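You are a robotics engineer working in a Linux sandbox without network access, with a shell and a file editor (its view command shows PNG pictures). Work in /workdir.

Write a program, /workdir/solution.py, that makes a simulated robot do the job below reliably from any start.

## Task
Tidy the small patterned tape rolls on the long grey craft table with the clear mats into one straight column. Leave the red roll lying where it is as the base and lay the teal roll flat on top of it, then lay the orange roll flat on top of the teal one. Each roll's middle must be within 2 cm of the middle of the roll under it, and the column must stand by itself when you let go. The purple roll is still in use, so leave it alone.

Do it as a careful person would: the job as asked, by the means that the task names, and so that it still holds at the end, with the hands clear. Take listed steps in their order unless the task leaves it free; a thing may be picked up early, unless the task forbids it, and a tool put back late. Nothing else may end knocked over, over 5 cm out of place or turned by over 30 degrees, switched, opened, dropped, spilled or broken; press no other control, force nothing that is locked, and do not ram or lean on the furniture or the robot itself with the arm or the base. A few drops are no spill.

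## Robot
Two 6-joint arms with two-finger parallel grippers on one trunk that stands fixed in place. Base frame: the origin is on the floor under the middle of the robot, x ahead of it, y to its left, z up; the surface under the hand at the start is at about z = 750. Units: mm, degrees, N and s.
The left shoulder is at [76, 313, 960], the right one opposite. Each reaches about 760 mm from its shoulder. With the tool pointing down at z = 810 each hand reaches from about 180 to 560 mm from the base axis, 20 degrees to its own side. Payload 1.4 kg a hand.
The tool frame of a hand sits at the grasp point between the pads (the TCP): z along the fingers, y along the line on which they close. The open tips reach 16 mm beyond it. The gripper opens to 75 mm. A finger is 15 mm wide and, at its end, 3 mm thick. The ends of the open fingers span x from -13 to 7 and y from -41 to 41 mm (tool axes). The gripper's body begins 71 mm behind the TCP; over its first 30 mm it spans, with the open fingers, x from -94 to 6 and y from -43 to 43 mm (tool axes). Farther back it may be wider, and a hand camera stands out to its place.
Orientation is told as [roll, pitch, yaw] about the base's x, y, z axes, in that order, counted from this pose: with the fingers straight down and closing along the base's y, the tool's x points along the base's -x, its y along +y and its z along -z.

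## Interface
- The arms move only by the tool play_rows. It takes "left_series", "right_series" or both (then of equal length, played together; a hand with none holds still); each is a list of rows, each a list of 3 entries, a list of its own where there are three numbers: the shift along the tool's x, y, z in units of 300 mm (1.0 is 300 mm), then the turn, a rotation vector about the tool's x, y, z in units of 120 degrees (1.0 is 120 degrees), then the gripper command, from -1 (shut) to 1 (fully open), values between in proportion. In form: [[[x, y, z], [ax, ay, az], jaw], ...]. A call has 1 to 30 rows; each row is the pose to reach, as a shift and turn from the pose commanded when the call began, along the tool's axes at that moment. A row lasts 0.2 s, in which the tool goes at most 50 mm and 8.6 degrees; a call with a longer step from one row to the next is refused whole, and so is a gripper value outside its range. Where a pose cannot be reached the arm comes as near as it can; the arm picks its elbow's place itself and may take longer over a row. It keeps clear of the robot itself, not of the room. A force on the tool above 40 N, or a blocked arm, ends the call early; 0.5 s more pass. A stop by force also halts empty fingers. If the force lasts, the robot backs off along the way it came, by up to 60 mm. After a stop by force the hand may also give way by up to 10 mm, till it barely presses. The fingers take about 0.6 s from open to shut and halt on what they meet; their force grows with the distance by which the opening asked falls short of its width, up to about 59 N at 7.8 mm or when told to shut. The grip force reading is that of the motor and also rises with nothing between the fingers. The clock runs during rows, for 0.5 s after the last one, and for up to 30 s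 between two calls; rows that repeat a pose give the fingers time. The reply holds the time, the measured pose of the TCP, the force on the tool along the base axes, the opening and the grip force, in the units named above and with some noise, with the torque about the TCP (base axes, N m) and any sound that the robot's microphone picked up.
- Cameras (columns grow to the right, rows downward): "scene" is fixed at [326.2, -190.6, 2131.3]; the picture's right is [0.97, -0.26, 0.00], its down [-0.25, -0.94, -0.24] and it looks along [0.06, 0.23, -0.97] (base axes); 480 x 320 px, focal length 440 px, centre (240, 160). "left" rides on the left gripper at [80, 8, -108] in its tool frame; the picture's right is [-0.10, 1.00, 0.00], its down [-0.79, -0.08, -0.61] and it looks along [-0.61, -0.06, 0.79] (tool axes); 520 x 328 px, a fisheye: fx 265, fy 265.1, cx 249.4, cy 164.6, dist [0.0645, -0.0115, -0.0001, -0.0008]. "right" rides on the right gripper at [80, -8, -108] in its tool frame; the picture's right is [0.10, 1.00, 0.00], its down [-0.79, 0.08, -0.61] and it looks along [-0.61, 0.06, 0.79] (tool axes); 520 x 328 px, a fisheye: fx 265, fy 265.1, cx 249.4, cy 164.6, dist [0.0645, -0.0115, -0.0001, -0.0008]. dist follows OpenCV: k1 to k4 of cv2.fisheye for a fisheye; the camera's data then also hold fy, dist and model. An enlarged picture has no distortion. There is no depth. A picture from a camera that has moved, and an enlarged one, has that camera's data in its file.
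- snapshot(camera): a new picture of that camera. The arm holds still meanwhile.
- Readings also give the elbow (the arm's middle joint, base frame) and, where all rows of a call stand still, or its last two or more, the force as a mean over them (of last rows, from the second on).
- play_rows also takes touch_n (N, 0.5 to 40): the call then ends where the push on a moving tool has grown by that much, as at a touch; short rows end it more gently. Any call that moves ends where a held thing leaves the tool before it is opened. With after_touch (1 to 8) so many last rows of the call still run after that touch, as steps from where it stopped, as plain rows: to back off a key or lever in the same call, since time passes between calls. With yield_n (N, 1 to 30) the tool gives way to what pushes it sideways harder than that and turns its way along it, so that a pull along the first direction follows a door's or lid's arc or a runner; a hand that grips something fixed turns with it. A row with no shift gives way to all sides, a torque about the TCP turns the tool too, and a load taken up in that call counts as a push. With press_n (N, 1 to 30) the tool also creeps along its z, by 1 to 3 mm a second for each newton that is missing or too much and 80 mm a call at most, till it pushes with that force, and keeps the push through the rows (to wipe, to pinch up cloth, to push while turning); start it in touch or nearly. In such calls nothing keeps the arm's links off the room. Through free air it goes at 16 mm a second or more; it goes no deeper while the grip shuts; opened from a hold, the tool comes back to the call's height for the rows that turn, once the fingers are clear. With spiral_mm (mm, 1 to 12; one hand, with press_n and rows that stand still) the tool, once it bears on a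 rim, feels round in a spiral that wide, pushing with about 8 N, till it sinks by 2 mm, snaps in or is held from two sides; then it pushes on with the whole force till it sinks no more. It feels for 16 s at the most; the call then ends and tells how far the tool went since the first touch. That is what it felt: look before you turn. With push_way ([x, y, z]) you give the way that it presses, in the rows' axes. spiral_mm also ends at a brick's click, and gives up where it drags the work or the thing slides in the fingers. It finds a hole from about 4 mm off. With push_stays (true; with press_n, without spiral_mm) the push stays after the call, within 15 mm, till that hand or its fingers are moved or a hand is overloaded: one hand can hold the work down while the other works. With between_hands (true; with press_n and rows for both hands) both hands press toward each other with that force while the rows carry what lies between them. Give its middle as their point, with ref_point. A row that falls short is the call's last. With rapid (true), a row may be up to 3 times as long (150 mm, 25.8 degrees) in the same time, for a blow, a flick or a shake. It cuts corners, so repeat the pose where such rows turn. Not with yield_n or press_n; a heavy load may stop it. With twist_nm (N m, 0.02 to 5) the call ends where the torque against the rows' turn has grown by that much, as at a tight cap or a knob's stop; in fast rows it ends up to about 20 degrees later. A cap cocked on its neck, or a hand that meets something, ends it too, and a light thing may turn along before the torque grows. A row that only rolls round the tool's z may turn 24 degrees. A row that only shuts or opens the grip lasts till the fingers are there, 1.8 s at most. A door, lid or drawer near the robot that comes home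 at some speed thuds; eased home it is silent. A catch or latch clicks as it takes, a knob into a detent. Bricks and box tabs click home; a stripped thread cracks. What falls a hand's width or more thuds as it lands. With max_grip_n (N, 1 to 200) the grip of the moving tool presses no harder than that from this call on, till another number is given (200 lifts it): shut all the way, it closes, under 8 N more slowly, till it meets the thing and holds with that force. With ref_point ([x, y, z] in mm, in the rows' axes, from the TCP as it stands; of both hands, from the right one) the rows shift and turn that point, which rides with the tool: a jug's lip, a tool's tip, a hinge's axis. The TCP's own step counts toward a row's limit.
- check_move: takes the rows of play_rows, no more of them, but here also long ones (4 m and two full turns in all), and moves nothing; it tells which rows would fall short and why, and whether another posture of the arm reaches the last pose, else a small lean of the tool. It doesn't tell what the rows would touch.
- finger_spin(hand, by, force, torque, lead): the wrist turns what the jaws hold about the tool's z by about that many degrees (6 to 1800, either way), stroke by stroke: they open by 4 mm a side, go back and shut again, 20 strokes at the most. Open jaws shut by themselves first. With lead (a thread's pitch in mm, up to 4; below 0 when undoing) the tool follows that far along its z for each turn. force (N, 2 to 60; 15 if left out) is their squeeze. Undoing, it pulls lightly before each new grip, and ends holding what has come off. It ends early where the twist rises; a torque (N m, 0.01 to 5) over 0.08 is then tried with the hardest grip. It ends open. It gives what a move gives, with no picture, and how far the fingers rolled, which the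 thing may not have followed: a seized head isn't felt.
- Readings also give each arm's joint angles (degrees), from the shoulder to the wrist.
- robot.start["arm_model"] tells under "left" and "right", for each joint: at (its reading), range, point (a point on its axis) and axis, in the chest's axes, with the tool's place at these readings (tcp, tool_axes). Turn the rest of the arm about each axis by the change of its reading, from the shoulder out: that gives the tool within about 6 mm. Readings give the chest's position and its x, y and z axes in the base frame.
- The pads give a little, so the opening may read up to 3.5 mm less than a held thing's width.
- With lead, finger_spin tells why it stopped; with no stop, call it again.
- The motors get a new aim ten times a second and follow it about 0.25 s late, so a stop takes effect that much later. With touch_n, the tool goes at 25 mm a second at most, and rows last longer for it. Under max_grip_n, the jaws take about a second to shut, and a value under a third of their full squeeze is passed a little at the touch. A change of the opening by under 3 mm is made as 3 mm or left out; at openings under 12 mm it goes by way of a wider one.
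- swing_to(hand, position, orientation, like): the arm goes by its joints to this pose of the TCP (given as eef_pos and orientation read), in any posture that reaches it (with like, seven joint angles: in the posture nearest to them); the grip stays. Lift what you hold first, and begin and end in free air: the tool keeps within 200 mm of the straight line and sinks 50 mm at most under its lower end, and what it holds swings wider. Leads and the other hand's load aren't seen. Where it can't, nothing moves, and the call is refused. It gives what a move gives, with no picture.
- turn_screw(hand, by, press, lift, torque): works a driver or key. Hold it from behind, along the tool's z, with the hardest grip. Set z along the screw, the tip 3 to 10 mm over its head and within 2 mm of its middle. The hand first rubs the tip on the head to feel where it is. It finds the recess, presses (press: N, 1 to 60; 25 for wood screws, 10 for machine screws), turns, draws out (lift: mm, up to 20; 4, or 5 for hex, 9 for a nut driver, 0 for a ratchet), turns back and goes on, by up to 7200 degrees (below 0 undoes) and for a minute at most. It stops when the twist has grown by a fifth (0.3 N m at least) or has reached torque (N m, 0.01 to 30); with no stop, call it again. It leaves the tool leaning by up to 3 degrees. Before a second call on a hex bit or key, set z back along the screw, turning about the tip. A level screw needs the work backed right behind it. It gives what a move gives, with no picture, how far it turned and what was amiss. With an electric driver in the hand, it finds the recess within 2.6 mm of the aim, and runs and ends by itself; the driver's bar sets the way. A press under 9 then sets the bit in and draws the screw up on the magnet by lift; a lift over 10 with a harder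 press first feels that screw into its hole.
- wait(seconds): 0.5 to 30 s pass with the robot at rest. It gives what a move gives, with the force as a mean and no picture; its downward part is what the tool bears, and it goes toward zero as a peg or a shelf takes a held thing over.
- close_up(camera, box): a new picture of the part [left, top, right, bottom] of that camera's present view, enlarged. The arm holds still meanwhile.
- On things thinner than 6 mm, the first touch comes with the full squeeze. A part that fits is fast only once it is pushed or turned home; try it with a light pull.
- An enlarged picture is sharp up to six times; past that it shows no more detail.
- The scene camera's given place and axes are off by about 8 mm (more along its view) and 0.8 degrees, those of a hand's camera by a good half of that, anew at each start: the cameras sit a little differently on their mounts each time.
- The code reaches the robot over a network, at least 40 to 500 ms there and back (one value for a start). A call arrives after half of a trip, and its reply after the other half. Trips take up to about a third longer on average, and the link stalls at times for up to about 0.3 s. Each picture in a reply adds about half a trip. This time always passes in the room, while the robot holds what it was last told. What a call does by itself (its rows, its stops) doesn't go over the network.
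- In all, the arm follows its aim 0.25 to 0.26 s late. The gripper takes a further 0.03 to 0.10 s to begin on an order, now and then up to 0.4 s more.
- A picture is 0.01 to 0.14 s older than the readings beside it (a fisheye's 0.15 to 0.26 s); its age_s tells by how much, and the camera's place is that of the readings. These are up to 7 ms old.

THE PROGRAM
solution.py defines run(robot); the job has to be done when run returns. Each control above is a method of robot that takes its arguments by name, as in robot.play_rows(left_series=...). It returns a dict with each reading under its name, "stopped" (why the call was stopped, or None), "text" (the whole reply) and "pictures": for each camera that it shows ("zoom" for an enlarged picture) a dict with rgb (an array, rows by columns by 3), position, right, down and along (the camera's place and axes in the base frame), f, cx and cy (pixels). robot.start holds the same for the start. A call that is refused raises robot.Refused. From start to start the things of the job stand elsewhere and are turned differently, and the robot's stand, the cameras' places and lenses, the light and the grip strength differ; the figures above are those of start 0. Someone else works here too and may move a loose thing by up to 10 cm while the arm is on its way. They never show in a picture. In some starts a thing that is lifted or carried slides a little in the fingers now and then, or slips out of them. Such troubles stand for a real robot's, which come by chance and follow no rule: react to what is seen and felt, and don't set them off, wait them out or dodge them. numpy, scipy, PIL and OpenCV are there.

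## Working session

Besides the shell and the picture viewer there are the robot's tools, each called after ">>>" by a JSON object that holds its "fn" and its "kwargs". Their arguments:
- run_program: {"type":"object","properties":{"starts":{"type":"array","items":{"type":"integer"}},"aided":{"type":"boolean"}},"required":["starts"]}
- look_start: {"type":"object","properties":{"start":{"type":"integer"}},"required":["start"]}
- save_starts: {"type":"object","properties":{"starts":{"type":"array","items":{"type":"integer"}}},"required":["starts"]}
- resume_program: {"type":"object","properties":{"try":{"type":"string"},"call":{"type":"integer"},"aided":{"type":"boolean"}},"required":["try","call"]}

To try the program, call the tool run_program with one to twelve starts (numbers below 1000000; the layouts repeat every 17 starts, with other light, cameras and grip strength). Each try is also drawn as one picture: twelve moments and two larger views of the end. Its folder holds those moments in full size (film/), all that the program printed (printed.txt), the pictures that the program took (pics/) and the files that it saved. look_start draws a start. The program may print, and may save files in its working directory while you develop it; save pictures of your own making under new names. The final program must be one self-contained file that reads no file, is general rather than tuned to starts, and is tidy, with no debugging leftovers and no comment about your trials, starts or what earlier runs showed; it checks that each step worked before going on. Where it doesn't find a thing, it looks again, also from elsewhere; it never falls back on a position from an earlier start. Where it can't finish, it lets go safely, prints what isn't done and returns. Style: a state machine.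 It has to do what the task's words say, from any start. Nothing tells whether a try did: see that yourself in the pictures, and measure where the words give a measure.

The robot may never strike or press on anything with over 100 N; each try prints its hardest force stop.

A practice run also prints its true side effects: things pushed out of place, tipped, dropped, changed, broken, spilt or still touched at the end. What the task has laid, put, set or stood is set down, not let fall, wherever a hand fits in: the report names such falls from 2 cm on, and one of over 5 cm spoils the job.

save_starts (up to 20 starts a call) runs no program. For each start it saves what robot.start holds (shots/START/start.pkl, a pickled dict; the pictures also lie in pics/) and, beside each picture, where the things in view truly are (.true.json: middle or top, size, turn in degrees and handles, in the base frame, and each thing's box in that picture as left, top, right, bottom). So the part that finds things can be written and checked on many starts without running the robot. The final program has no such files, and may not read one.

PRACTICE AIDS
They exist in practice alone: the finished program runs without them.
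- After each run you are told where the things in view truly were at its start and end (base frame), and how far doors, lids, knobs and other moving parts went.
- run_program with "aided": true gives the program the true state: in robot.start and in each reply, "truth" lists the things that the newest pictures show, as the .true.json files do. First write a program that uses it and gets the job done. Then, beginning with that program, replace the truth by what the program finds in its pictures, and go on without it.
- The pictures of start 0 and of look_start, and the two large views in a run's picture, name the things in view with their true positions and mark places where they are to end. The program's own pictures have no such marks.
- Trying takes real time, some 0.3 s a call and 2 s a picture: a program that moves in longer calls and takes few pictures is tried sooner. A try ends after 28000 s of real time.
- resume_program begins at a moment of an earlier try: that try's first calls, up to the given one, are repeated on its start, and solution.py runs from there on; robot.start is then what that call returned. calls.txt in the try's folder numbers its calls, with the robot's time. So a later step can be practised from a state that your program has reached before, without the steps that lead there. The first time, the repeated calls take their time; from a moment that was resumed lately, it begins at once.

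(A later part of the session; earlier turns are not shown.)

>>> {"fn": "run_program", "kwargs": {"starts": [30,31,32,33,34,35], "aided": true}}

```text
start 30: the program ran to its end; ended at 217 s after 149 calls; force stops 0; side effects: none; picture: runs/013_start30/film.png
truly, at the start (base frame, mm): washi tape middle [364.0, 166.0, 759.0], turned 81.0 degrees; washi tape middle [540.0, 0.0, 759.0], turned -90.0 degrees; washi tape middle [630.0, -185.0, 759.0], turned -28.0 degrees; washi tape middle [692.0, 105.0, 759.0], turned -132.0 degrees; craft mat middle [552.0, 5.0, 751.0], turned -91.0 degrees
truly, at the end (base frame, mm): washi tape middle [542.0, 1.0, 774.0], turned 70.0 degrees; washi tape middle [540.0, 0.0, 759.0], turned -90.0 degrees; washi tape middle [458.0, 3.0, 759.0], turned -14.0 degrees; washi tape middle [692.0, 105.0, 759.0], turned -132.0 degrees
truly, parts that move: paint carousel tray turns from 0 (shut) to 360 (open) degrees: -0 at the start, -0 to -0 on the way, -0 at the end
faults [('drop', 'touch_down', 'teal', (30, 0, 12))]
Not done: teal and orange not stacked, because no hand can get at the teal roll.
survey plan approach descend take carry centre <drop> lost survey plan approach descend take carry set_aside release inspect survey plan approach descend take carry centre touch_down release inspect survey plan approach descend take carry centre touch_down release inspect survey plan approach descend take set_aside release inspect survey plan finish

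start 31: the program ran to its end; ended at 150 s after 113 calls; force stops 0; side effects: none; picture: runs/013_start31/film.png
truly, at the start (base frame, mm): washi tape middle [338.0, 13.0, 759.0], turned 160.0 degrees; washi tape middle [490.0, -50.0, 759.0], turned -90.0 degrees; washi tape middle [519.0, -130.0, 759.0], turned -133.0 degrees; washi tape middle [702.0, -1.0, 759.0], turned 110.0 degrees; craft mat middle [502.0, -45.0, 751.0], turned -91.0 degrees; paint bottle middle [729.0, -379.0, 817.0], turned 128.0 degrees; paint bottle middle [749.0, -346.0, 817.0], turned 159.0 degrees; paint bottle middle [721.0, -417.0, 817.0], turned 87.0 degrees
truly, at the end (base frame, mm): washi tape middle [494.0, -51.0, 774.0], turned 158.0 degrees; washi tape middle [490.0, -50.0, 759.0], turned -90.0 degrees; washi tape middle [495.0, -51.0, 789.0], turned -123.0 degrees; washi tape middle [702.0, -1.0, 759.0], turned 110.0 degrees; paint bottle middle [721.0, -417.0, 817.0], turned 87.0 degrees; paint bottle middle [725.0, -457.0, 817.0], turned -4.0 degrees
faults [('drop', 'touch_down', 'teal', (0, 30, 12))]
Done: teal lies on red and orange on teal.
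survey plan approach descend take carry centre <drop> lost survey plan approach descend back_off plan approach descend back_off plan approach descend take carry centre touch_down release inspect survey plan approach descend take carry centre touch_down release inspect survey plan finish

start 32: the program ran to its end; ended at 150 s after 86 calls; force stops 0; side effects: none; picture: runs/013_start32/film.png
truly, at the start (base frame, mm): washi tape middle [387.0, 247.0, 759.0], turned -126.0 degrees; washi tape middle [540.0, 0.0, 759.0], turned -90.0 degrees; washi tape middle [619.0, -80.0, 759.0], turned -128.0 degrees; washi tape middle [728.0, 89.0, 759.0], turned -49.0 degrees; craft mat middle [552.0, 5.0, 751.0], turned -91.0 degrees
truly, at the end (base frame, mm): washi tape middle [539.0, -1.0, 774.0], turned -153.0 degrees; washi tape middle [540.0, 0.0, 759.0], turned -90.0 degrees; washi tape middle [541.0, -3.0, 789.0], turned -33.0 degrees; washi tape middle [728.0, 89.0, 759.0], turned -49.0 degrees
faults [('drop', 'touch_down', 'orange', (-28, 0, 15))]
Done: teal lies on red and orange on teal.
survey plan approach descend take carry centre touch_down release inspect survey plan approach descend take carry centre <drop> lost survey plan approach descend take carry centre touch_down release inspect survey plan finish

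start 33: the program ran to its end; ended at 202 s after 116 calls; force stops 0; side effects: none; picture: runs/013_start33/film.png
truly, at the start (base frame, mm): washi tape middle [521.0, 171.0, 759.0], turned 88.0 degrees; washi tape middle [540.0, 0.0, 759.0], turned -90.0 degrees; washi tape middle [417.0, -105.0, 759.0], turned -25.0 degrees; washi tape middle [749.0, 54.0, 759.0], turned 114.0 degrees; craft mat middle [552.0, 5.0, 751.0], turned -91.0 degrees
truly, at the end (base frame, mm): washi tape middle [541.0, 0.0, 774.0], turned 85.0 degrees; washi tape middle [540.0, 0.0, 759.0], turned -90.0 degrees; washi tape middle [541.0, 0.0, 789.0], turned -30.0 degrees; washi tape middle [749.0, 54.0, 759.0], turned 114.0 degrees
faults [('drop', 'touch_down', 'orange', (0, -27, 15))]
Done: teal lies on red and orange on teal.
survey plan approach descend take carry set_aside release inspect survey plan approach descend take carry centre touch_down release inspect survey plan approach descend take carry centre <drop> lost survey plan approach descend take carry centre touch_down release inspect survey plan finish

start 34: the program ran to its end; ended at 152 s after 89 calls; force stops 0; side effects: none; picture: runs/013_start34/film.png
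truly, at the start (base frame, mm): washi tape middle [522.0, 330.0, 759.0], turned 145.0 degrees; washi tape middle [540.0, 50.0, 759.0], turned -90.0 degrees; washi tape middle [436.0, -209.0, 759.0], turned -2.0 degrees; washi tape middle [750.0, 175.0, 759.0], turned -64.0 degrees; craft mat middle [552.0, 55.0, 751.0], turned -91.0 degrees
truly, at the end (base frame, mm): washi tape middle [542.0, 53.0, 774.0], turned 110.0 degrees; washi tape middle [543.0, 54.0, 759.0], turned -91.0 degrees; washi tape middle [543.0, 54.0, 789.0], turned 30.0 degrees; washi tape middle [750.0, 175.0, 759.0], turned -64.0 degrees; craft mat middle [532.0, -772.0, 751.0], turned -91.0 degrees
faults [('drop', 'touch_down', 'teal', (12, 12, 15))]
Done: teal lies on red and orange on teal.
survey plan approach descend take carry centre <drop> lost survey plan approach descend take carry centre touch_down release inspect survey plan approach descend take carry centre touch_down release inspect survey plan finish

start 35: the program ran to its end; ended at 137 s after 95 calls; force stops 0; side effects: none; picture: runs/013_start35/film.png
truly, at the start (base frame, mm): washi tape middle [561.0, 182.0, 759.0], turned 136.0 degrees; washi tape middle [490.0, 50.0, 759.0], turned -90.0 degrees; washi tape middle [401.0, -158.0, 759.0], turned 106.0 degrees; washi tape middle [667.0, -60.0, 759.0], turned -92.0 degrees; craft mat middle [502.0, 55.0, 751.0], turned -91.0 degrees; scrap tub middle [630.0, 780.0, 790.0], turned -90.0 degrees
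truly, at the end (base frame, mm): washi tape middle [490.0, 50.0, 774.0], turned 120.0 degrees; washi tape middle [490.0, 50.0, 759.0], turned -90.0 degrees; washi tape middle [493.0, 49.0, 789.0], turned 129.0 degrees; washi tape middle [667.0, -60.0, 759.0], turned -92.0 degrees; craft mat middle [482.0, -772.0, 751.0], turned -91.0 degrees
faults [('drop', 'touch_down', 'orange', (-8, 14, 18))]
Done: teal lies on red and orange on teal.
survey plan approach descend take carry centre touch_down release inspect survey plan approach descend take carry centre <drop> lost survey plan approach descend take carry centre touch_down release inspect survey plan finish
```

```bash
cd /workdir && sed -n '/^LOST/,$p' runs/013_start30/dev.txt | cut -c1-330
```

```text
LOST call 30 t 46.1
   move r [514.6 -24.9 870.4] by [ 0.  0. 45.] err [-2.1 -1.8 -3. ] [-0.2  0.3  0. ] gap 0.0 9.4
SURVEY call 31 t 47.8
   move r [ 290. -450.  930.] by [-222.5 -423.3   62.6] err [ -1.2   1.1 -11.7] [ 1.1  0.  -0.3] gap 0.0 9.5
   rolls {'red': array([543.4,  -6.6, 752.6]), 'orange': array([ 631.6, -191.2,  759.5]), 'purple': array([701.2, 106.9, 751.6]), 'teal': array([511.2, -20.4, 767.6])}
PLAN call 34 t 52.9
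   plan teal -> red right 30 32
APPROACH call 34 t 52.9
   move r [486.3 -35.8 850.1] by [197.3 413.1 -68.5] err [-1.9  0.4  3.1] [-0.5 -0.7 -0.2] gap 68.1 0.0
   look 37 skew [ 1.8  3.6 -0.8] red [539.9  -8.6 737. ] t6.7 s1.00 v0.41 | teal [506.8 -26.5 755.9] t0.0 s0.78 v1.00 
      true [[510.0, -16.0, 768.0], [540.0, 0.0, 759.0], [630.0, -185.0, 759.0], [692.0, 105.0, 759.0]]
   plan teal -> red right 20 31
DESCEND call 37 t 60.8
   move r [505.  -27.6 814. ] by [ 20.6   7.8 -39.2] err [-2.6  1.   0.3] [-0.5 -0.4  0.3] gap 68.1 0.1
   look 39 skew [ 1.8  3.6 -0.8] red [546.9  -8.3 737.3] t0.0 s0.74 v0.26 | teal [509.7 -27.5 759.7] t18.8 s0.86 v1.00 
      true [[510.0, -16.0, 768.0], [540.0, 0.0, 759.0], [630.0, -185.0, 759.0], [692.0, 105.0, 759.0]]
   move r [507.8 -28.5 796.7] by [  5.4  -1.9 -17.6] err [2.1 0.2 1. ] [ 0.3  0.2 -0.3] gap 68.1 0.1
   look 41 skew [ 1.8  3.6 -0.8] red [548.1  -6.9 737.4] t0.0 s0.85 v0.20 | teal [510.8 -26.3 759.1] t17.8 s0.87 v1.00 
      true [[510.0, -16.0, 768.0], [540.0, 0.0, 759.0], [630.0, -185.0, 759.0], [692.0, 105.0, 759.0]]
   move r [509.  -27.4 772.1] by [ -0.9   0.9 -25.6] err [-0.7  0.6 -0.5] [ 0.1 -0.2  0.1] gap 68.1 0.0
   look 43 skew [ 1.8  3.6 -0.8] teal [512.5 -22.6 760.2] t18.9 s0.85 v1.00 
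      true [[510.0, -16.0, 768.0], [540.0, 0.0, 759.0], [630.0, -185.0, 759.0], [692.0, 105.0, 759.0]]
   move r [510.6 -23.7 773.2] by [2.3 3.1 1.6] err [ 0.4 -0.5 -1.1] [-0.2 -0.   0. ] gap 68.1 0.1
   look 45 skew [ 1.8  3.6 -0.8] teal [512.7 -22.2 760.6] t19.0 s0.85 v1.00 
      true [[510.0, -16.0, 768.0], [540.0, 0.0, 759.0], [630.0, -185.0, 759.0], [692.0, 105.0, 759.0]]
TAKE call 45 t 68.7
   look 47 skew [ 1.8  3.6 -0.8] teal [512.8 -22.5 760.8] t19.1 s0.79 v0.84 HELD [ 1.2  0.5 11.3] [ -0.8   0.2 -57.3]
      true [[510.0, -16.0, 768.0], [540.0, 0.0, 759.0], [630.0, -185.0, 759.0], [692.0, 105.0, 759.0]]
CARRY call 47 t 71.5
   move r [510.7 -24.2 805.5] by [ 0.   0.  33.7] err [1.9 1.3 1.8] [ 0.3 -0.3  0. ] gap 49.0 24.1
   plan teal -> red right 20 31
SET_ASIDE call 48 t 73.4
   move r [448.3  -1.3 807.6] by [-64.3  21.6   0.3] err [ 1.2 -0.6 -0.8] [-0.1  0.2 -0.1] gap 49.0 23.0
   look 50 skew [ 1.8  3.6 -0.8] red [549.6  -5.2 737.9] t0.1 s0.86 v0.64 | teal [450.6  -0.7 795.8] t19.4 s0.84 v0.82 HELD [ 2.2  0.3 10.9] [ -0.4   0.4 -57.3]
      true [[448.0, 7.0, 802.0], [540.0, 0.0, 759.0], [630.0, -185.0, 759.0], [692.0, 105.0, 759.0]]
   move r [449.5  -1.9 789.4] by [  0.    0.  -17.4] err [-1.5 -0.2 -1.7] [ 0.1  0.1 -0.2] gap 49.0 23.5
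   move r [448.   -2.1 779.7] by [ 0.  0. -8.] err [ 0.1  0.7 -0.8] [0. 0. 0.] gap 49.0 23.6
   move r [448.1  -1.4 770.9] by [ 0.  0. -8.] err [ 0.  -0.6  0.7] [0. 0. 0.] gap 49.0 24.1
   move r [448.1  -2.  763.6] by [ 0.  0. -8.] err [0.  0.4 7.5] [ 0.1 -0.2 -0. ] gap 49.0 23.5
   look 55 skew [ 1.8  3.6 -0.8] teal [449.5  -0.2 760.5] t18.6 s0.78 v0.84 HELD [ 1.8  0.3 10.7] [ -1.4   0.2 -57.3]
      true [[447.0, 7.0, 768.0], [540.0, 0.0, 759.0], [630.0, -185.0, 759.0], [692.0, 105.0, 759.0]]
RELEASE call 55 t 81.0
   move r [447.3  -2.1 804.6] by [ 0.  0. 40.] err [1.2 0.9 0.4] [ 0.4 -0.4  0. ] gap 68.1 0.0
INSPECT call 57 t 84.9
   look 58 skew [ 1.7 -3.5 -0.9] red [549.8  -2.7 751.7] t7.1 s0.63 v0.64 | teal [456.4   4.4 752.4] t0.0 s0.88 v1.00 
      true [[452.0, 10.0, 759.0], [540.0, 0.0, 759.0], [630.0, -185.0, 759.0], [692.0, 105.0, 759.0]]
SURVEY call 58 t 84.9
   move r [ 290. -450.  930.] by [-158.5 -448.8  125. ] err [ 0.4 -2.3 -7.5] [0.6 0.7 0.3] gap 68.1 0.1
   rolls {'red': array([549.8,  -2.7, 751.7]), 'orange': array([ 631.6, -191.2,  759.5]), 'purple': array([701.2, 106.9, 751.6]), 'teal': array([456.4,   4.4, 752.4])}
PLAN call 60 t 90.6
   plan teal -> red left 30 -37
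APPROACH call 60 t 90.6
   move l [432.8  21.9 835. ] by [ 145.9 -427.7  -88.8] err [ 0.2 -0.4  6.6] [ 0.2 -0.9  0.1] gap 68.0 0.0
   mount [array([-0.7,  0.5,  5.8])]
   look 63 skew [-2.   2.   1.2] red [545.1  -4.  757.8] t1.3 s0.88 v0.89 | teal [452.7   2.6 758.2] t0.0 s0.94 v1.00 
      true [[452.0, 10.0, 759.0], [540.0, 0.0, 759.0], [630.0, -185.0, 759.0], [692.0, 105.0, 759.0]]
   plan teal -> red left 25 -37
DESCEND call 63 t 98.1
   move l [450.1   4.6 816.1] by [ 17.1 -16.9 -25.5] err [0.8 0.2 1. ] [ 0.4 -0.1 -0.1] gap 68.0 0.0
   mount [array([-0.7, -0.2,  5.1])]
   look 65 skew [-1.7  1.6  1.1] red [542.1  -1.4 759.9] t0.3 s0.79 v0.71 | teal [451.4   4.5 759.7] t0.0 s0.88 v1.00 
      true [[452.0, 10.0, 759.0], [540.0, 0.0, 759.0], [630.0, -185.0, 759.0], [692.0, 105.0, 759.0]]
   move l [448.8   6.4 796.5] by [ -2.1   1.6 -20.6] err [ 0.4  0.6 -0.2] [ 0.  -0.   0.1] gap 68.0 0.0
   mount [array([-0.8,  0.4,  5.3])]
   look 67 skew [-1.7  1.7  1.1] red [540.2  -0.1 761.1] t0.0 s0.77 v0.54 | teal [451.3   4.7 759.9] t0.0 s0.88 v1.00 
      true [[452.0, 10.0, 759.0], [540.0, 0.0, 759.0], [630.0, -185.0, 759.0], [692.0, 105.0, 759.0]]
   move l [448.7   6.7 772.7] by [ -0.5  -0.3 -23.6] err [-2.3 -0.7  0.7] [-0.1 -0.  -0.1] gap 68.0 0.0
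   look 69 skew [-1.7  1.9  1. ] red [539.3  -2.2 760.7] t0.0 s0.91 v0.43 | teal [450.1   2.9 760. ] t0.0 s0.87 v1.00 
      true [[452.0, 10.0, 759.0], [540.0, 0.0, 759.0], [630.0, -185.0, 759.0], [692.0, 105.0, 759.0]]
TAKE call 69 t 104.5
   look 71 skew [-1.7  1.9  1. ] red [539.3  -2.4 760.7] t0.0 s0.68 v0.25 | teal [449.7   3.  760.1] t0.2 s0.91 v0.83 HELD [ 1.3  0.1 13.8] [-24.4  -0.  -51.8]
      true [[452.0, 10.0, 759.0], [540.0, 0.0, 759.0], [630.0, -185.0, 759.0], [692.0, 105.0, 759.0]]
CARRY call 71 t 107.3
   move l [446.    5.8 808.7] by [ 0.   0.  35.6] err [ 1.3 -1.  -2. ] [ 0.1  0.1 -0. ] gap 47.9 22.6
   move l [503.3 -50.7 808.8] by [ 56.  -55.5   2.1] err [0.6 2.6 3.4] [-0.2 -0.2 -0.1] gap 47.9 22.4
   look 74 skew [-1.4  1.7  0.9] red [537.1  -6.9 759.2] t0.0 s0.91 v1.00 | orange [ 639.  -190.8  762.3] t1.3 s0.79 v0.70 | teal [508.2 -51.6 798.6] t1.0 s0.94 v0.82 HELD [ 0.9 -0.6 14.6] [-24.1   0.3 -52. ]
      true [[510.0, -43.0, 797.0], [540.0, 0.0, 759.0], [630.0, -185.0, 759.0], [692.0, 105.0, 759.0]]
   plan teal -> red left 25 -33
CENTRE call 74 t 111.1
   move l [532.8  -3.4 807.8] by [28.9 44.7 -4.4] err [-2.8 -0.5 -4.8] [0.3 0.3 0.1] gap 47.9 21.8
   look 76 skew [-1.4  1.7  0.9] red [541.9  -6.3 759.9] t0.1 s0.64 v0.45 | teal [534.2  -6.1 790.2] t0.6 s0.90 v0.83 HELD [ 1.2  0.4 13.6] [-24.2   0.3 -51.9]
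      true [[534.0, -1.0, 787.0], [540.0, 0.0, 759.0], [630.0, -185.0, 759.0], [692.0, 105.0, 759.0]]
   move l [537.7  -4.1 807.8] by [ 7.7 -0.2  4.8] err [ 2.6 -1.8  5.4] [-0.5 -0.7  0.1] gap 47.9 22.0
   look 78 skew [-1.5  1.3  1. ] red [540.3  -5.7 760.4] t0.0 s0.75 v0.77 | teal [544.9  -9.  800.2] t1.8 s0.90 v0.83 HELD [ 0.8 -0.1 14.2] [-24.1   0.3 -52. ]
      true [[545.0, -4.0, 798.0], [540.0, 0.0, 759.0], [630.0, -185.0, 759.0], [692.0, 105.0, 759.0]]
   move l [535.6  -2.6 808.5] by [-4.7  3.3 -4.7] err [-0.8  1.6 -5.1] [ 0.5  0.8 -0.2] gap 47.9 22.1
   look 80 skew [-1.5  1.3  1. ] red [541.2  -5.9 761. ] t0.1 s0.70 v0.48 | teal [538.9  -3.3 790.3] t0.9 s0.92 v0.83 HELD [ 1.4  0.3 13.8] [-24.1   0.2 -52. ]
      true [[539.0, 2.0, 787.0], [540.0, 0.0, 759.0], [630.0, -185.0, 759.0], [692.0, 105.0, 759.0]]
   move l [537.1  -3.6 798.1] by [ 2.3 -2.6 -5.3] err [ 2.1 -3.5  7.2] [-0.5 -0.4  0.1] gap 47.9 21.9
   look 82 skew [-1.5  1.3  1. ] red [538.6  -7.8 760.7] t0.0 s0.74 v0.65 | teal [543.6  -9.9 792.4] t1.6 s0.90 v0.83 HELD [ 1.1  0.1 13.9] [-24.    0.2 -52. ]
      true [[545.0, -3.0, 791.0], [540.0, 0.0, 759.0], [630.0, -185.0, 759.0], [692.0, 105.0, 759.0]]
   move l [534.2  -5.  797.6] by [-5.   2.1 -7.7] err [-2.7  3.2 -7.4] [0.7 0.8 0.4] gap 47.9 22.8
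   look 84 skew [-1.5  1.3  1. ] red [540.   -8.3 760.8] t0.0 s0.65 v0.26 | teal [535.7  -4.6 776.9] t0.6 s0.90 v0.84 HELD [ 1.  -0.1 14.2] [-24.    0.1 -52. ]
      true [[537.0, 3.0, 774.0], [540.0, 0.0, 759.0], [630.0, -185.0, 759.0], [692.0, 105.0, 759.0]]
   move l [535.8  -5.5 798.1] by [ 4.3 -3.7  7.9] err [ 3.3 -1.2  8.5] [-0.5 -1.1 -0. ] gap 47.9 22.4
   look 86 skew [-1.5  1.3  1. ] red [538.7  -8.  760.2] t0.0 s0.75 v0.65 | teal [543.5  -9.6 793.3] t1.8 s0.92 v0.84 HELD [ 1.2 -0.1 14.2] [-23.9   0.3 -52.1]
      true [[545.0, -2.0, 792.0], [540.0, 0.0, 759.0], [630.0, -185.0, 759.0], [692.0, 105.0, 759.0]]
TOUCH_DOWN call 86 t 123.2
   move l [534.3  -5.1 787. ] by [ -4.8   1.6 -19.6] err [ 0.2 -0.2  0.8] [-0.1 -0.2 -0.1] gap 47.5 21.6
   look 88 skew [-1.5  1.3  1. ] red [539.   -8.1 760.3] t0.1 s0.57 v0.30 | teal [539.   -8.1 775.8] t0.8 s0.93 v0.82 HELD [ 0.6  0.  13.1] [-25.1   0.3 -51.5]
      true [[540.0, -1.0, 774.0], [540.0, 0.0, 759.0], [630.0, -185.0, 759.0], [692.0, 105.0, 759.0]]
RELEASE call 88 t 125.5
   move l [533.5  -4.7 825.4] by [ 0.  0. 40.] err [-0.4  0.2 -3.2] [0.3 0.4 0. ] gap 67.6 0.0
INSPECT call 90 t 129.2
   look 91 skew [-1.8  1.7  1.1] red [539.3  -7.2 761.8] t0.5 s0.59 v0.28 | teal [539.3  -7.6 776.7] t0.0 s0.90 v1.00 
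      true [[540.0, -1.0, 774.0], [540.0, 0.0, 759.0], [630.0, -185.0, 759.0], [692.0, 105.0, 759.0]]
SURVEY call 91 t 129.2
   move l [290. 450. 930.] by [-243.1  454.5  107.8] err [-0.7  0.  -7.9] [-0.6  0.  -0.4] gap 67.6 0.0
   rolls {'red': array([539.3,  -7.2, 761.8]), 'orange': array([ 639. , -190.8,  762.3]), 'purple': array([701.2, 106.9, 751.6]), 'teal': array([539.3,  -7.6, 776.7])}
PLAN call 93 t 135.3
   plan orange -> teal right 35 11
APPROACH call 93 t 135.3
   move r [ 609.1 -196.4  844.3] by [317.5 256.8 -79. ] err [-1.1  0.7  1.5] [-0.3 -0.6 -0.4] gap 68.1 0.1
   look 96 skew [ 1.1 -3.4 -0.5] orange [ 636.2 -188.3  748.1] t0.0 s0.90 v1.00 
      true [[540.0, -1.0, 774.0], [540.0, 0.0, 759.0], [630.0, -185.0, 759.0], [692.0, 105.0, 759.0]]
   plan orange -> teal right 35 11
DESCEND call 96 t 142.7
   move r [ 630.8 -189.4  805.2] by [ 22.8   6.3 -40.6] err [-0.2  1.3 -0.1] [-0.   0.1  0. ] gap 68.1 0.1
   look 98 skew [ 0.9 -3.3 -0.4] orange [ 634.8 -189.2  749.8] t0.0 s0.83 v1.00 
      true [[540.0, -1.0, 774.0], [540.0, 0.0, 759.0], [630.0, -185.0, 759.0], [692.0, 105.0, 759.0]]
   move r [ 629.4 -190.3  785.9] by [ -1.2  -2.2 -19.2] err [ 0.5 -0.9  0.4] [-0.1 -0.2  0.1] gap 68.1 0.0
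   look 100 skew [ 0.9 -3.4 -0.4] orange [ 634.7 -191.2  749.9] t0.0 s0.85 v1.00 
      true [[540.0, -1.0, 774.0], [540.0, 0.0, 759.0], [630.0, -185.0, 759.0], [692.0, 105.0, 759.0]]
   move r [ 629.3 -192.3  761.9] by [ -0.6  -1.1 -24.4] err [-0.6 -0.7 -0.1] [-0.1  0.1 -0.1] gap 68.1 0.0
   look 102 skew [ 0.9 -3.1 -0.4] orange [ 634.4 -191.   750. ] t0.0 s0.86 v1.00 
      true [[540.0, -1.0, 774.0], [540.0, 0.0, 759.0], [630.0, -185.0, 759.0], [692.0, 105.0, 759.0]]
TAKE call 102 t 148.9
   look 104 skew [ 0.9 -3.1 -0.4] orange [ 634.8 -191.9  750.8] t0.3 s0.89 v0.81 HELD [ 1.7  0.1 11. ] [-33.    0.6 -46.8]
      true [[540.0, -1.0, 774.0], [540.0, 0.0, 759.0], [631.0, -186.0, 760.0], [692.0, 105.0, 759.0]]
CARRY call 104 t 151.9
   move r [ 630.  -193.   821.7] by [ 0.  0. 61.] err [-0.8  0.5 -2. ] [-0.1  0.7 -0. ] gap 48.8 23.8
   move r [566.7 -61.4 821.1] by [-62.5 131.1   1.4] err [ 0.8 -0.5 -0.3] [-0.1 -0.4 -0.3] gap 48.8 23.8
   look 107 skew [ 0.8 -3.6 -0.3] red [544.2  -3.5 751.2] t0.5 s0.77 v0.30 | orange [573.3 -58.5 809.8] t1.1 s0.92 v0.81 | teal [543.9  -3.6 766.2] t0.0 s0.88 v1.00 HELD [ 1.  -0.2 12.8] [-32.8   0.7 -47. ]
      true [[540.0, -1.0, 774.0], [540.0, 0.0, 759.0], [568.0, -54.0, 818.0], [692.0, 105.0, 759.0]]
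   plan orange -> teal right 35 31
CENTRE call 107 t 156.9
   move r [538.1  -6.9 812.2] by [-29.4  55.   -8.6] err [-0.4 -0.4  0.6] [ 0.3 -0.   0.2] gap 48.8 23.9
   look 109 skew [ 1.1 -3.3 -0.5] red [545.5  -6.  750. ] t0.4 s0.65 v0.30 | orange [543.1  -4.3 802.2] t0.9 s0.97 v0.82 | teal [546.2  -6.  764.8] t0.0 s0.82 v0.82 HELD [ 1.2 -0.3 12.2] [-32.9   0.7 -46.9]
      true [[540.0, -1.0, 774.0], [540.0, 0.0, 759.0], [538.0, 1.0, 811.0], [692.0, 105.0, 759.0]]
   move r [540.8  -9.  799.4] by [  3.1  -1.7 -13.4] err [-3.2 -1.1 -2.5] [-0.6  1.  -0. ] gap 48.8 24.1
   look 111 skew [ 1.1 -3.3 -0.5] red [546.8  -7.4 750.2] t0.1 s0.60 v0.33 | orange [541.8  -7.7 786.6] t0.7 s1.00 v0.81 | teal [547.7  -7.7 764.9] t0.1 s0.70 v0.36 HELD [ 1.9 -0.2 11.2] [-33.    0.8 -46.8]
      true [[540.0, -1.0, 774.0], [540.0, 0.0, 759.0], [536.0, 0.0, 794.0], [692.0, 105.0, 759.0]]
   move r [543.5 -10.1 799.2] by [ 5.9 -0.   2.3] err [3.2 1.1 2.5] [ 0.2 -0.6 -0.1] gap 48.8 23.7
   look 113 skew [ 1.1 -3.3 -0.5] red [546.4  -8.1 750.5] t0.1 s0.63 v0.31 | orange [551.3  -6.7 791.2] t0.7 s0.90 v0.81 | purple [706.  106.2 749.4] t0.1 s0.97 v0.57 | teal [547.2  -8.3 765.2] t0.1 s0.79 v0.62 HELD [ 1.9 -0.4 11.5] [-33.2   0.8 -46.7]
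      true [[540.0, -1.0, 774.0], [540.0, 0.0, 759.0], [546.0, 1.0, 799.0], [692.0, 105.0, 759.0]]
   move r [542.6 -10.5 799.7] by [-4.1 -1.5 -2. ] err [-0.5  1.1 -2.4] [0.1 0.  0.2] gap 48.8 23.9
   look 115 skew [ 1.1 -3.3 -0.5] red [545.8  -5.1 751. ] t0.1 s0.63 v0.31 | orange [546.1  -6.8 788.1] t0.8 s0.94 v0.81 | teal [546.7  -5.1 765.6] t0.1 s0.68 v0.45 HELD [ 1.4  0.2 10.3] [-33.    1.  -46.9]
      true [[540.0, -1.0, 774.0], [540.0, 0.0, 759.0], [542.0, -1.0, 795.0], [692.0, 105.0, 759.0]]
TOUCH_DOWN call 115 t 165.8
   move r [542.8  -7.8 788.4] by [ 0.7  1.6 -8.9] err [ 1.  -0.1  3.1] [ 0.1 -0.2 -0.2] gap 48.8 23.5
   look 117 skew [ 1.1 -3.3 -0.5] red [545.1  -6.1 750.7] t0.2 s0.62 v0.32 | orange [549.   -4.7 781. ] t0.6 s0.90 v0.81 | purple [702.8 107.7 750.3] t0.0 s0.92 v0.74 | teal [545.9  -6.2 765.4] t0.0 s0.67 v0.35 HELD [ 1.1 -0.1 12.1] [-33.    0.8 -46.9]
      true [[540.0, -1.0, 774.0], [540.0, 0.0, 759.0], [544.0, 1.0, 789.0], [692.0, 105.0, 759.0]]
RELEASE call 117 t 167.9
   move r [544.6  -7.5 831.8] by [ 0.  0. 40.] err [-0.5  0.9  1.8] [-0.1 -0.   0. ] gap 67.6 0.1
INSPECT call 119 t 172.0
   look 120 skew [ 1.2 -3.2 -0.6] red [545.6  -6.6 751.2] t0.1 s0.64 v0.30 | orange [549.7  -5.  780.9] t0.0 s0.83 v1.00 | purple [702.8 106.8 749.8] t0.3 s0.86 v1.00 | teal [546.   -6.8 766. ] t0.2 s0.70 v0.33 
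      true [[540.0, -1.0, 774.0], [540.0, 0.0, 759.0], [544.0, 1.0, 789.0], [692.0, 105.0, 759.0]]
SURVEY call 120 t 172.0
   move r [ 290. -450.  930.] by [-254.1 -443.4   96.4] err [-2.3 -0.3 -9.2] [ 0.7  0.3 -0.1] gap 67.6 0.0
   rolls {'red': array([545.6,  -6.6, 751.2]), 'orange': array([549.7,  -5. , 780.9]), 'purple': array([702.8, 106.8, 749.8]), 'teal': array([ 848.7, -297.4,  759.5])}
PLAN call 123 t 178.1
   plan orange -> None left 30 -32
APPROACH call 123 t 178.1
   move l [524.8  10.5 863.4] by [ 234.8 -440.6  -59.5] err [-1.8 -2.1  3. ] [-0.2 -0.3  0.1] gap 67.6 0.0
   look 126 skew [-2.1  1.5  1.3] orange [545.   -6.3 789.8] t0.0 s0.88 v1.00 
      true [[540.0, -1.0, 774.0], [540.0, 0.0, 759.0], [544.0, 1.0, 789.0], [692.0, 105.0, 759.0]]
   plan orange -> None left 30 -32
DESCEND call 126 t 185.7
   move l [541.2  -4.  847.3] by [ 18.2 -12.4 -19.1] err [ 0.  -0.6  1.4] [ 0.  -0.3  0. ] gap 67.6 0.1
   look 128 skew [-1.9  1.9  1.2] orange [542.5  -6.3 791. ] t0.0 s0.87 v1.00 
      true [[540.0, -1.0, 774.0], [540.0, 0.0, 759.0], [544.0, 1.0, 789.0], [692.0, 105.0, 759.0]]
   move l [538.7  -4.  827.5] by [ -2.5   0.6 -21.2] err [-1.   1.4 -0.6] [-0.1 -0.1 -0. ] gap 67.6 0.0
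   look 130 skew [-1.9  1.9  1.2] orange [542.7  -6.3 791.2] t0.0 s0.87 v1.00 
      true [[540.0, -1.0, 774.0], [540.0, 0.0, 759.0], [544.0, 1.0, 789.0], [692.0, 105.0, 759.0]]
   move l [538.9  -4.  803.7] by [  1.2  -1.4 -23.2] err [-0.1  0.7  0. ] [0.  0.  0.1] gap 67.6 0.1
   look 132 skew [-1.9  2.   1.2] orange [542.5  -6.  791.3] t0.0 s0.90 v1.00 
      true [[540.0, -1.0, 774.0], [540.0, 0.0, 759.0], [544.0, 1.0, 789.0], [692.0, 105.0, 759.0]]
TAKE call 132 t 191.6
   look 134 skew [-1.9  2.   1.2] orange [542.8  -6.1 791.4] t0.3 s0.90 v0.82 HELD [-0.1 -0.2 11.6] [-28.5   0.6 -49.7]
      true [[541.0, 1.0, 774.0], [540.0, 0.0, 759.0], [544.0, 1.0, 789.0], [692.0, 105.0, 759.0]]
SET_ASIDE call 134 t 194.3
   move l [537.9  -2.9 821.4] by [ 0.  0. 20.] err [-0.1 -0.1 -2.6] [0.3 0.3 0.1] gap 48.9 24.0
   move l [446.6   2.6 823.9] by [-91.2   5.6   5.1] err [ 2.5 -0.4  2.2] [-0.4 -0.4 -0.3] gap 48.9 23.8
   look 137 skew [-1.9  2.   1.2] orange [453.3  -1.2 816.2] t0.9 s0.89 v0.81 HELD [ 0.4 -0.1 11.3] [-28.8   0.7 -49.5]
      true [[542.0, 1.0, 774.0], [540.0, 0.0, 759.0], [456.0, 6.0, 813.0], [692.0, 105.0, 759.0]]
   move l [449.1   2.2 799. ] by [  0.    0.  -27.1] err [-0.1 -0.9 -0.9] [ 0.1  0.1 -0.1] gap 48.9 23.9
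   move l [449.    1.3 785. ] by [  0.    0.  -13.1] err [-1.1  0.5 -0.8] [0.1 0.1 0. ] gap 48.9 23.7
   move l [447.9   1.8 776.3] by [ 0.  0. -8.] err [ 0.3 -0.5  0.5] [-0.1 -0.1 -0. ] gap 48.9 23.9
   move l [448.2   1.3 768.8] by [ 0.  0. -8.] err [ 0.5 -0.1  3.2] [-0.2 -0.2 -0. ] gap 48.9 23.6
   move l [448.7   1.2 764. ] by [ 0.  0. -8.] err [ 1.6 -1.8  7.1] [-0.3 -0.6 -0. ] gap 48.9 23.8
   look 143 skew [-1.9  2.   1.2] orange [454.5  -3.7 761.7] t1.4 s0.88 v0.83 HELD [ 0.5  0.1 10.7] [-28.7   0.5 -49.6]
      true [[542.0, 1.0, 774.0], [540.0, 0.0, 759.0], [458.0, 3.0, 760.0], [692.0, 105.0, 759.0]]
RELEASE call 143 t 205.5
   move l [449.4  -3.  811.3] by [ 0.  0. 40.] err [-1.1  0.9 -9.9] [ 0.4  0.6 -0.1] gap 68.0 0.1
   move l [448.3  -2.1 811.3] by [0.  0.  9.9] err [-0.9  0.5 -0.2] [0.1 0.2 0. ] gap 68.0 0.1
INSPECT call 146 t 210.7
   look 147 skew [-1.9  2.   1.2] orange [456.5  -2.9 761.7] t0.0 s0.86 v1.00 
      true [[542.0, 1.0, 774.0], [540.0, 0.0, 759.0], [458.0, 3.0, 759.0], [692.0, 105.0, 759.0]]
SURVEY call 147 t 210.7
   move l [290. 450. 930.] by [-157.4  451.6  118.9] err [ 0.   1.4 -7.2] [-0.7  0.1  0.5] gap 68.0 0.0
   rolls {'red': array([538.4,  -7.5, 776.3]), 'orange': array([456.5,  -2.9, 761.7]), 'purple': array([702.8, 106.8, 749.8]), 'teal': array([ 848.7, -297.4,  759.5])}
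PLAN call 149 t 216.3
   plan teal -> None left 25 -33
FINISH call 149 t 216.3
```

```bash
cd /workdir && sed -n '1,/^RELEASE/p' runs/013_start33/dev.txt | cut -c1-330
```

```text
SURVEY call 0 t 0
   move l [290. 450. 930.] by [ 34.7 -21.2 -32.9] err [0.  1.4 2.6] [ 0.5  0.  -0.4] gap 75.0 0.1
   move r [ 290. -450.  930.] by [  29.  -375.2  -70.3] err [-1.5  0.7 -3.9] [0.3 0.9 0.1] gap 75.0 0.1
   rolls {'red': array([533.2,  30.4, 759.5]), 'orange': array([411.2, -70.7, 759.5]), 'teal': array([516.4, 198.2, 759.5]), 'purple': array([740. ,  81.1, 759.5])}
PLAN call 7 t 6.5
   plan teal -> red left 20 -13
APPROACH call 7 t 6.5
   move l [489.9 204.1 842.6] by [ 199.3 -245.7  -89.3] err [ 1.   0.8 -3.8] [0.1 0.8 0.3] gap 68.0 0.0
   mount [array([-2.2,  1.3,  3.7])]
   look 10 skew [-0.9  0.2  0.3] red [554.7  -2.7 756.5] t1.7 s0.93 v1.00 | teal [526.3 168.5 754.1] t0.0 s0.92 v1.00 
      true [[521.0, 171.0, 759.0], [540.0, 0.0, 759.0], [417.0, -105.0, 759.0], [749.0, 54.0, 759.0]]
   move l [498.  176.5 836.6] by [  7.1 -28.4  -2.2] err [-1.1 -1.6  2.3] [ 0.  -0.4 -0.3] gap 68.0 0.0
   mount [array([-1.9,  1.3,  3.8])]
   look 12 skew [-1.6  0.2  0.7] red [555.6  -5.7 755.9] t0.5 s0.91 v1.00 | teal [525.1 168.6 755.8] t0.0 s0.92 v1.00 
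      true [[521.0, 171.0, 759.0], [540.0, 0.0, 759.0], [417.0, -105.0, 759.0], [749.0, 54.0, 759.0]]
   plan teal -> red left 30 -16
DESCEND call 12 t 17.9
   move l [520.8 169.6 813.3] by [ 23.9  -5.3 -25.6] err [ 1.5  0.7 -1.6] [0.  0.1 0.3] gap 68.0 0.1
   mount [array([-1.7,  1.5,  2.6])]
   look 14 skew [-1.7 -0.3  0.8] teal [524.2 170.  756.7] t0.0 s0.87 v1.00 
      true [[521.0, 171.0, 759.0], [540.0, 0.0, 759.0], [417.0, -105.0, 759.0], [749.0, 54.0, 759.0]]
   move l [519.8 171.  793.2] by [ -2.5   0.7 -18.5] err [-0.5 -0.3  1. ] [ 0.   0.1 -0.1] gap 68.0 0.1
   look 16 skew [-1.7 -0.3  0.8] teal [523.9 170.2 756.8] t0.0 s0.86 v1.00 
      true [[521.0, 171.0, 759.0], [540.0, 0.0, 759.0], [417.0, -105.0, 759.0], [749.0, 54.0, 759.0]]
   move l [519.5 171.2 769.3] by [  0.2   0.5 -24.9] err [-1.7  0.3  0.3] [ 0.   0.1 -0. ] gap 68.0 0.0
   look 18 skew [-1.8 -0.2  0.9] teal [524.  170.5 757. ] t0.0 s0.86 v1.00 
      true [[521.0, 171.0, 759.0], [540.0, 0.0, 759.0], [417.0, -105.0, 759.0], [749.0, 54.0, 759.0]]
TAKE call 18 t 25.6
   look 20 skew [-1.8 -0.2  0.9] teal [520.1 171.  757.8] t1.1 s0.83 v0.80 HELD [ 4.3 -0.  10.9] [-29.4   0.2 -49.2]
      true [[518.0, 172.0, 759.0], [540.0, 0.0, 759.0], [417.0, -105.0, 759.0], [749.0, 54.0, 759.0]]
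CARRY call 20 t 29.0
   move l [518.2 171.3 806. ] by [ 0.   0.  36.7] err [0.7 1.  0.8] [-0.1  0.1 -0.1] gap 42.8 25.9
   move l [585.4  46.4 806.2] by [  66.5 -125.9   -0.6] err [-0.2 -1.5  2.2] [ 0.3 -0.1  0.3] gap 42.8 25.9
   look 23 skew [-1.3 -0.7  0.6] red [543.8  -8.2 758.5] t0.0 s0.89 v1.00 | teal [588.8  42.4 792.9] t9.5 s0.89 v0.81 | purple [767.   55.5 754.3] t1.9 s0.78 v0.92 HELD [ 4.3 -0.2 15.5] [-21.3  -0.9 -53.2]
      true [[587.0, 47.0, 794.0], [540.0, 0.0, 759.0], [417.0, -105.0, 759.0], [749.0, 54.0, 759.0]]
   plan teal -> red left 30 -16
SET_ASIDE call 23 t 34.3
   move l [446.5  27.5 807. ] by [-138.7  -17.4   -1.4] err [0.  4.1 0.7] [ 0.  -0.2  0. ] gap 42.8 25.2
   look 25 skew [-2.2 -0.   1.1] orange [ 427.5 -116.3  756. ] t0.0 s0.87 v1.00 | teal [450.   29.5 792.2] t7.9 s0.85 v0.82 HELD [ 4.1 -0.  15.5] [-21.3  -0.7 -53.2]
      true [[448.0, 34.0, 793.0], [540.0, 0.0, 759.0], [417.0, -105.0, 759.0], [749.0, 54.0, 759.0]]
   move l [446.5  31.6 789.9] by [  0.    0.  -17.9] err [-0.2 -0.4 -2.2] [0.1 0.2 0. ] gap 42.8 25.6
   move l [446.3  31.2 779.6] by [ 0.  0. -8.] err [ 0.6 -0.4  0.9] [0. 0. 0.] gap 42.8 25.3
   move l [446.9  30.8 772.5] by [ 0.  0. -8.] err [-0.2  0.3  2.4] [0.  0.  0.1] gap 42.8 25.5
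   move l [446.7  31.1 766.9] by [ 0.  0. -8.] err [ 0.8 -0.2  5.8] [-0.2 -0.3  0. ] gap 42.8 25.1
   look 30 skew [-2.2 -0.   1.1] orange [ 427.4 -115.8  756. ] t0.1 s0.93 v0.30 | teal [449.4  29.8 758.5] t2.5 s0.84 v0.82 HELD [ 5.1 -0.1 13.4] [-26.4  -0.1 -50.8]
      true [[449.0, 33.0, 760.0], [540.0, 0.0, 759.0], [417.0, -105.0, 759.0], [749.0, 54.0, 759.0]]
RELEASE call 30 t 44.6
```

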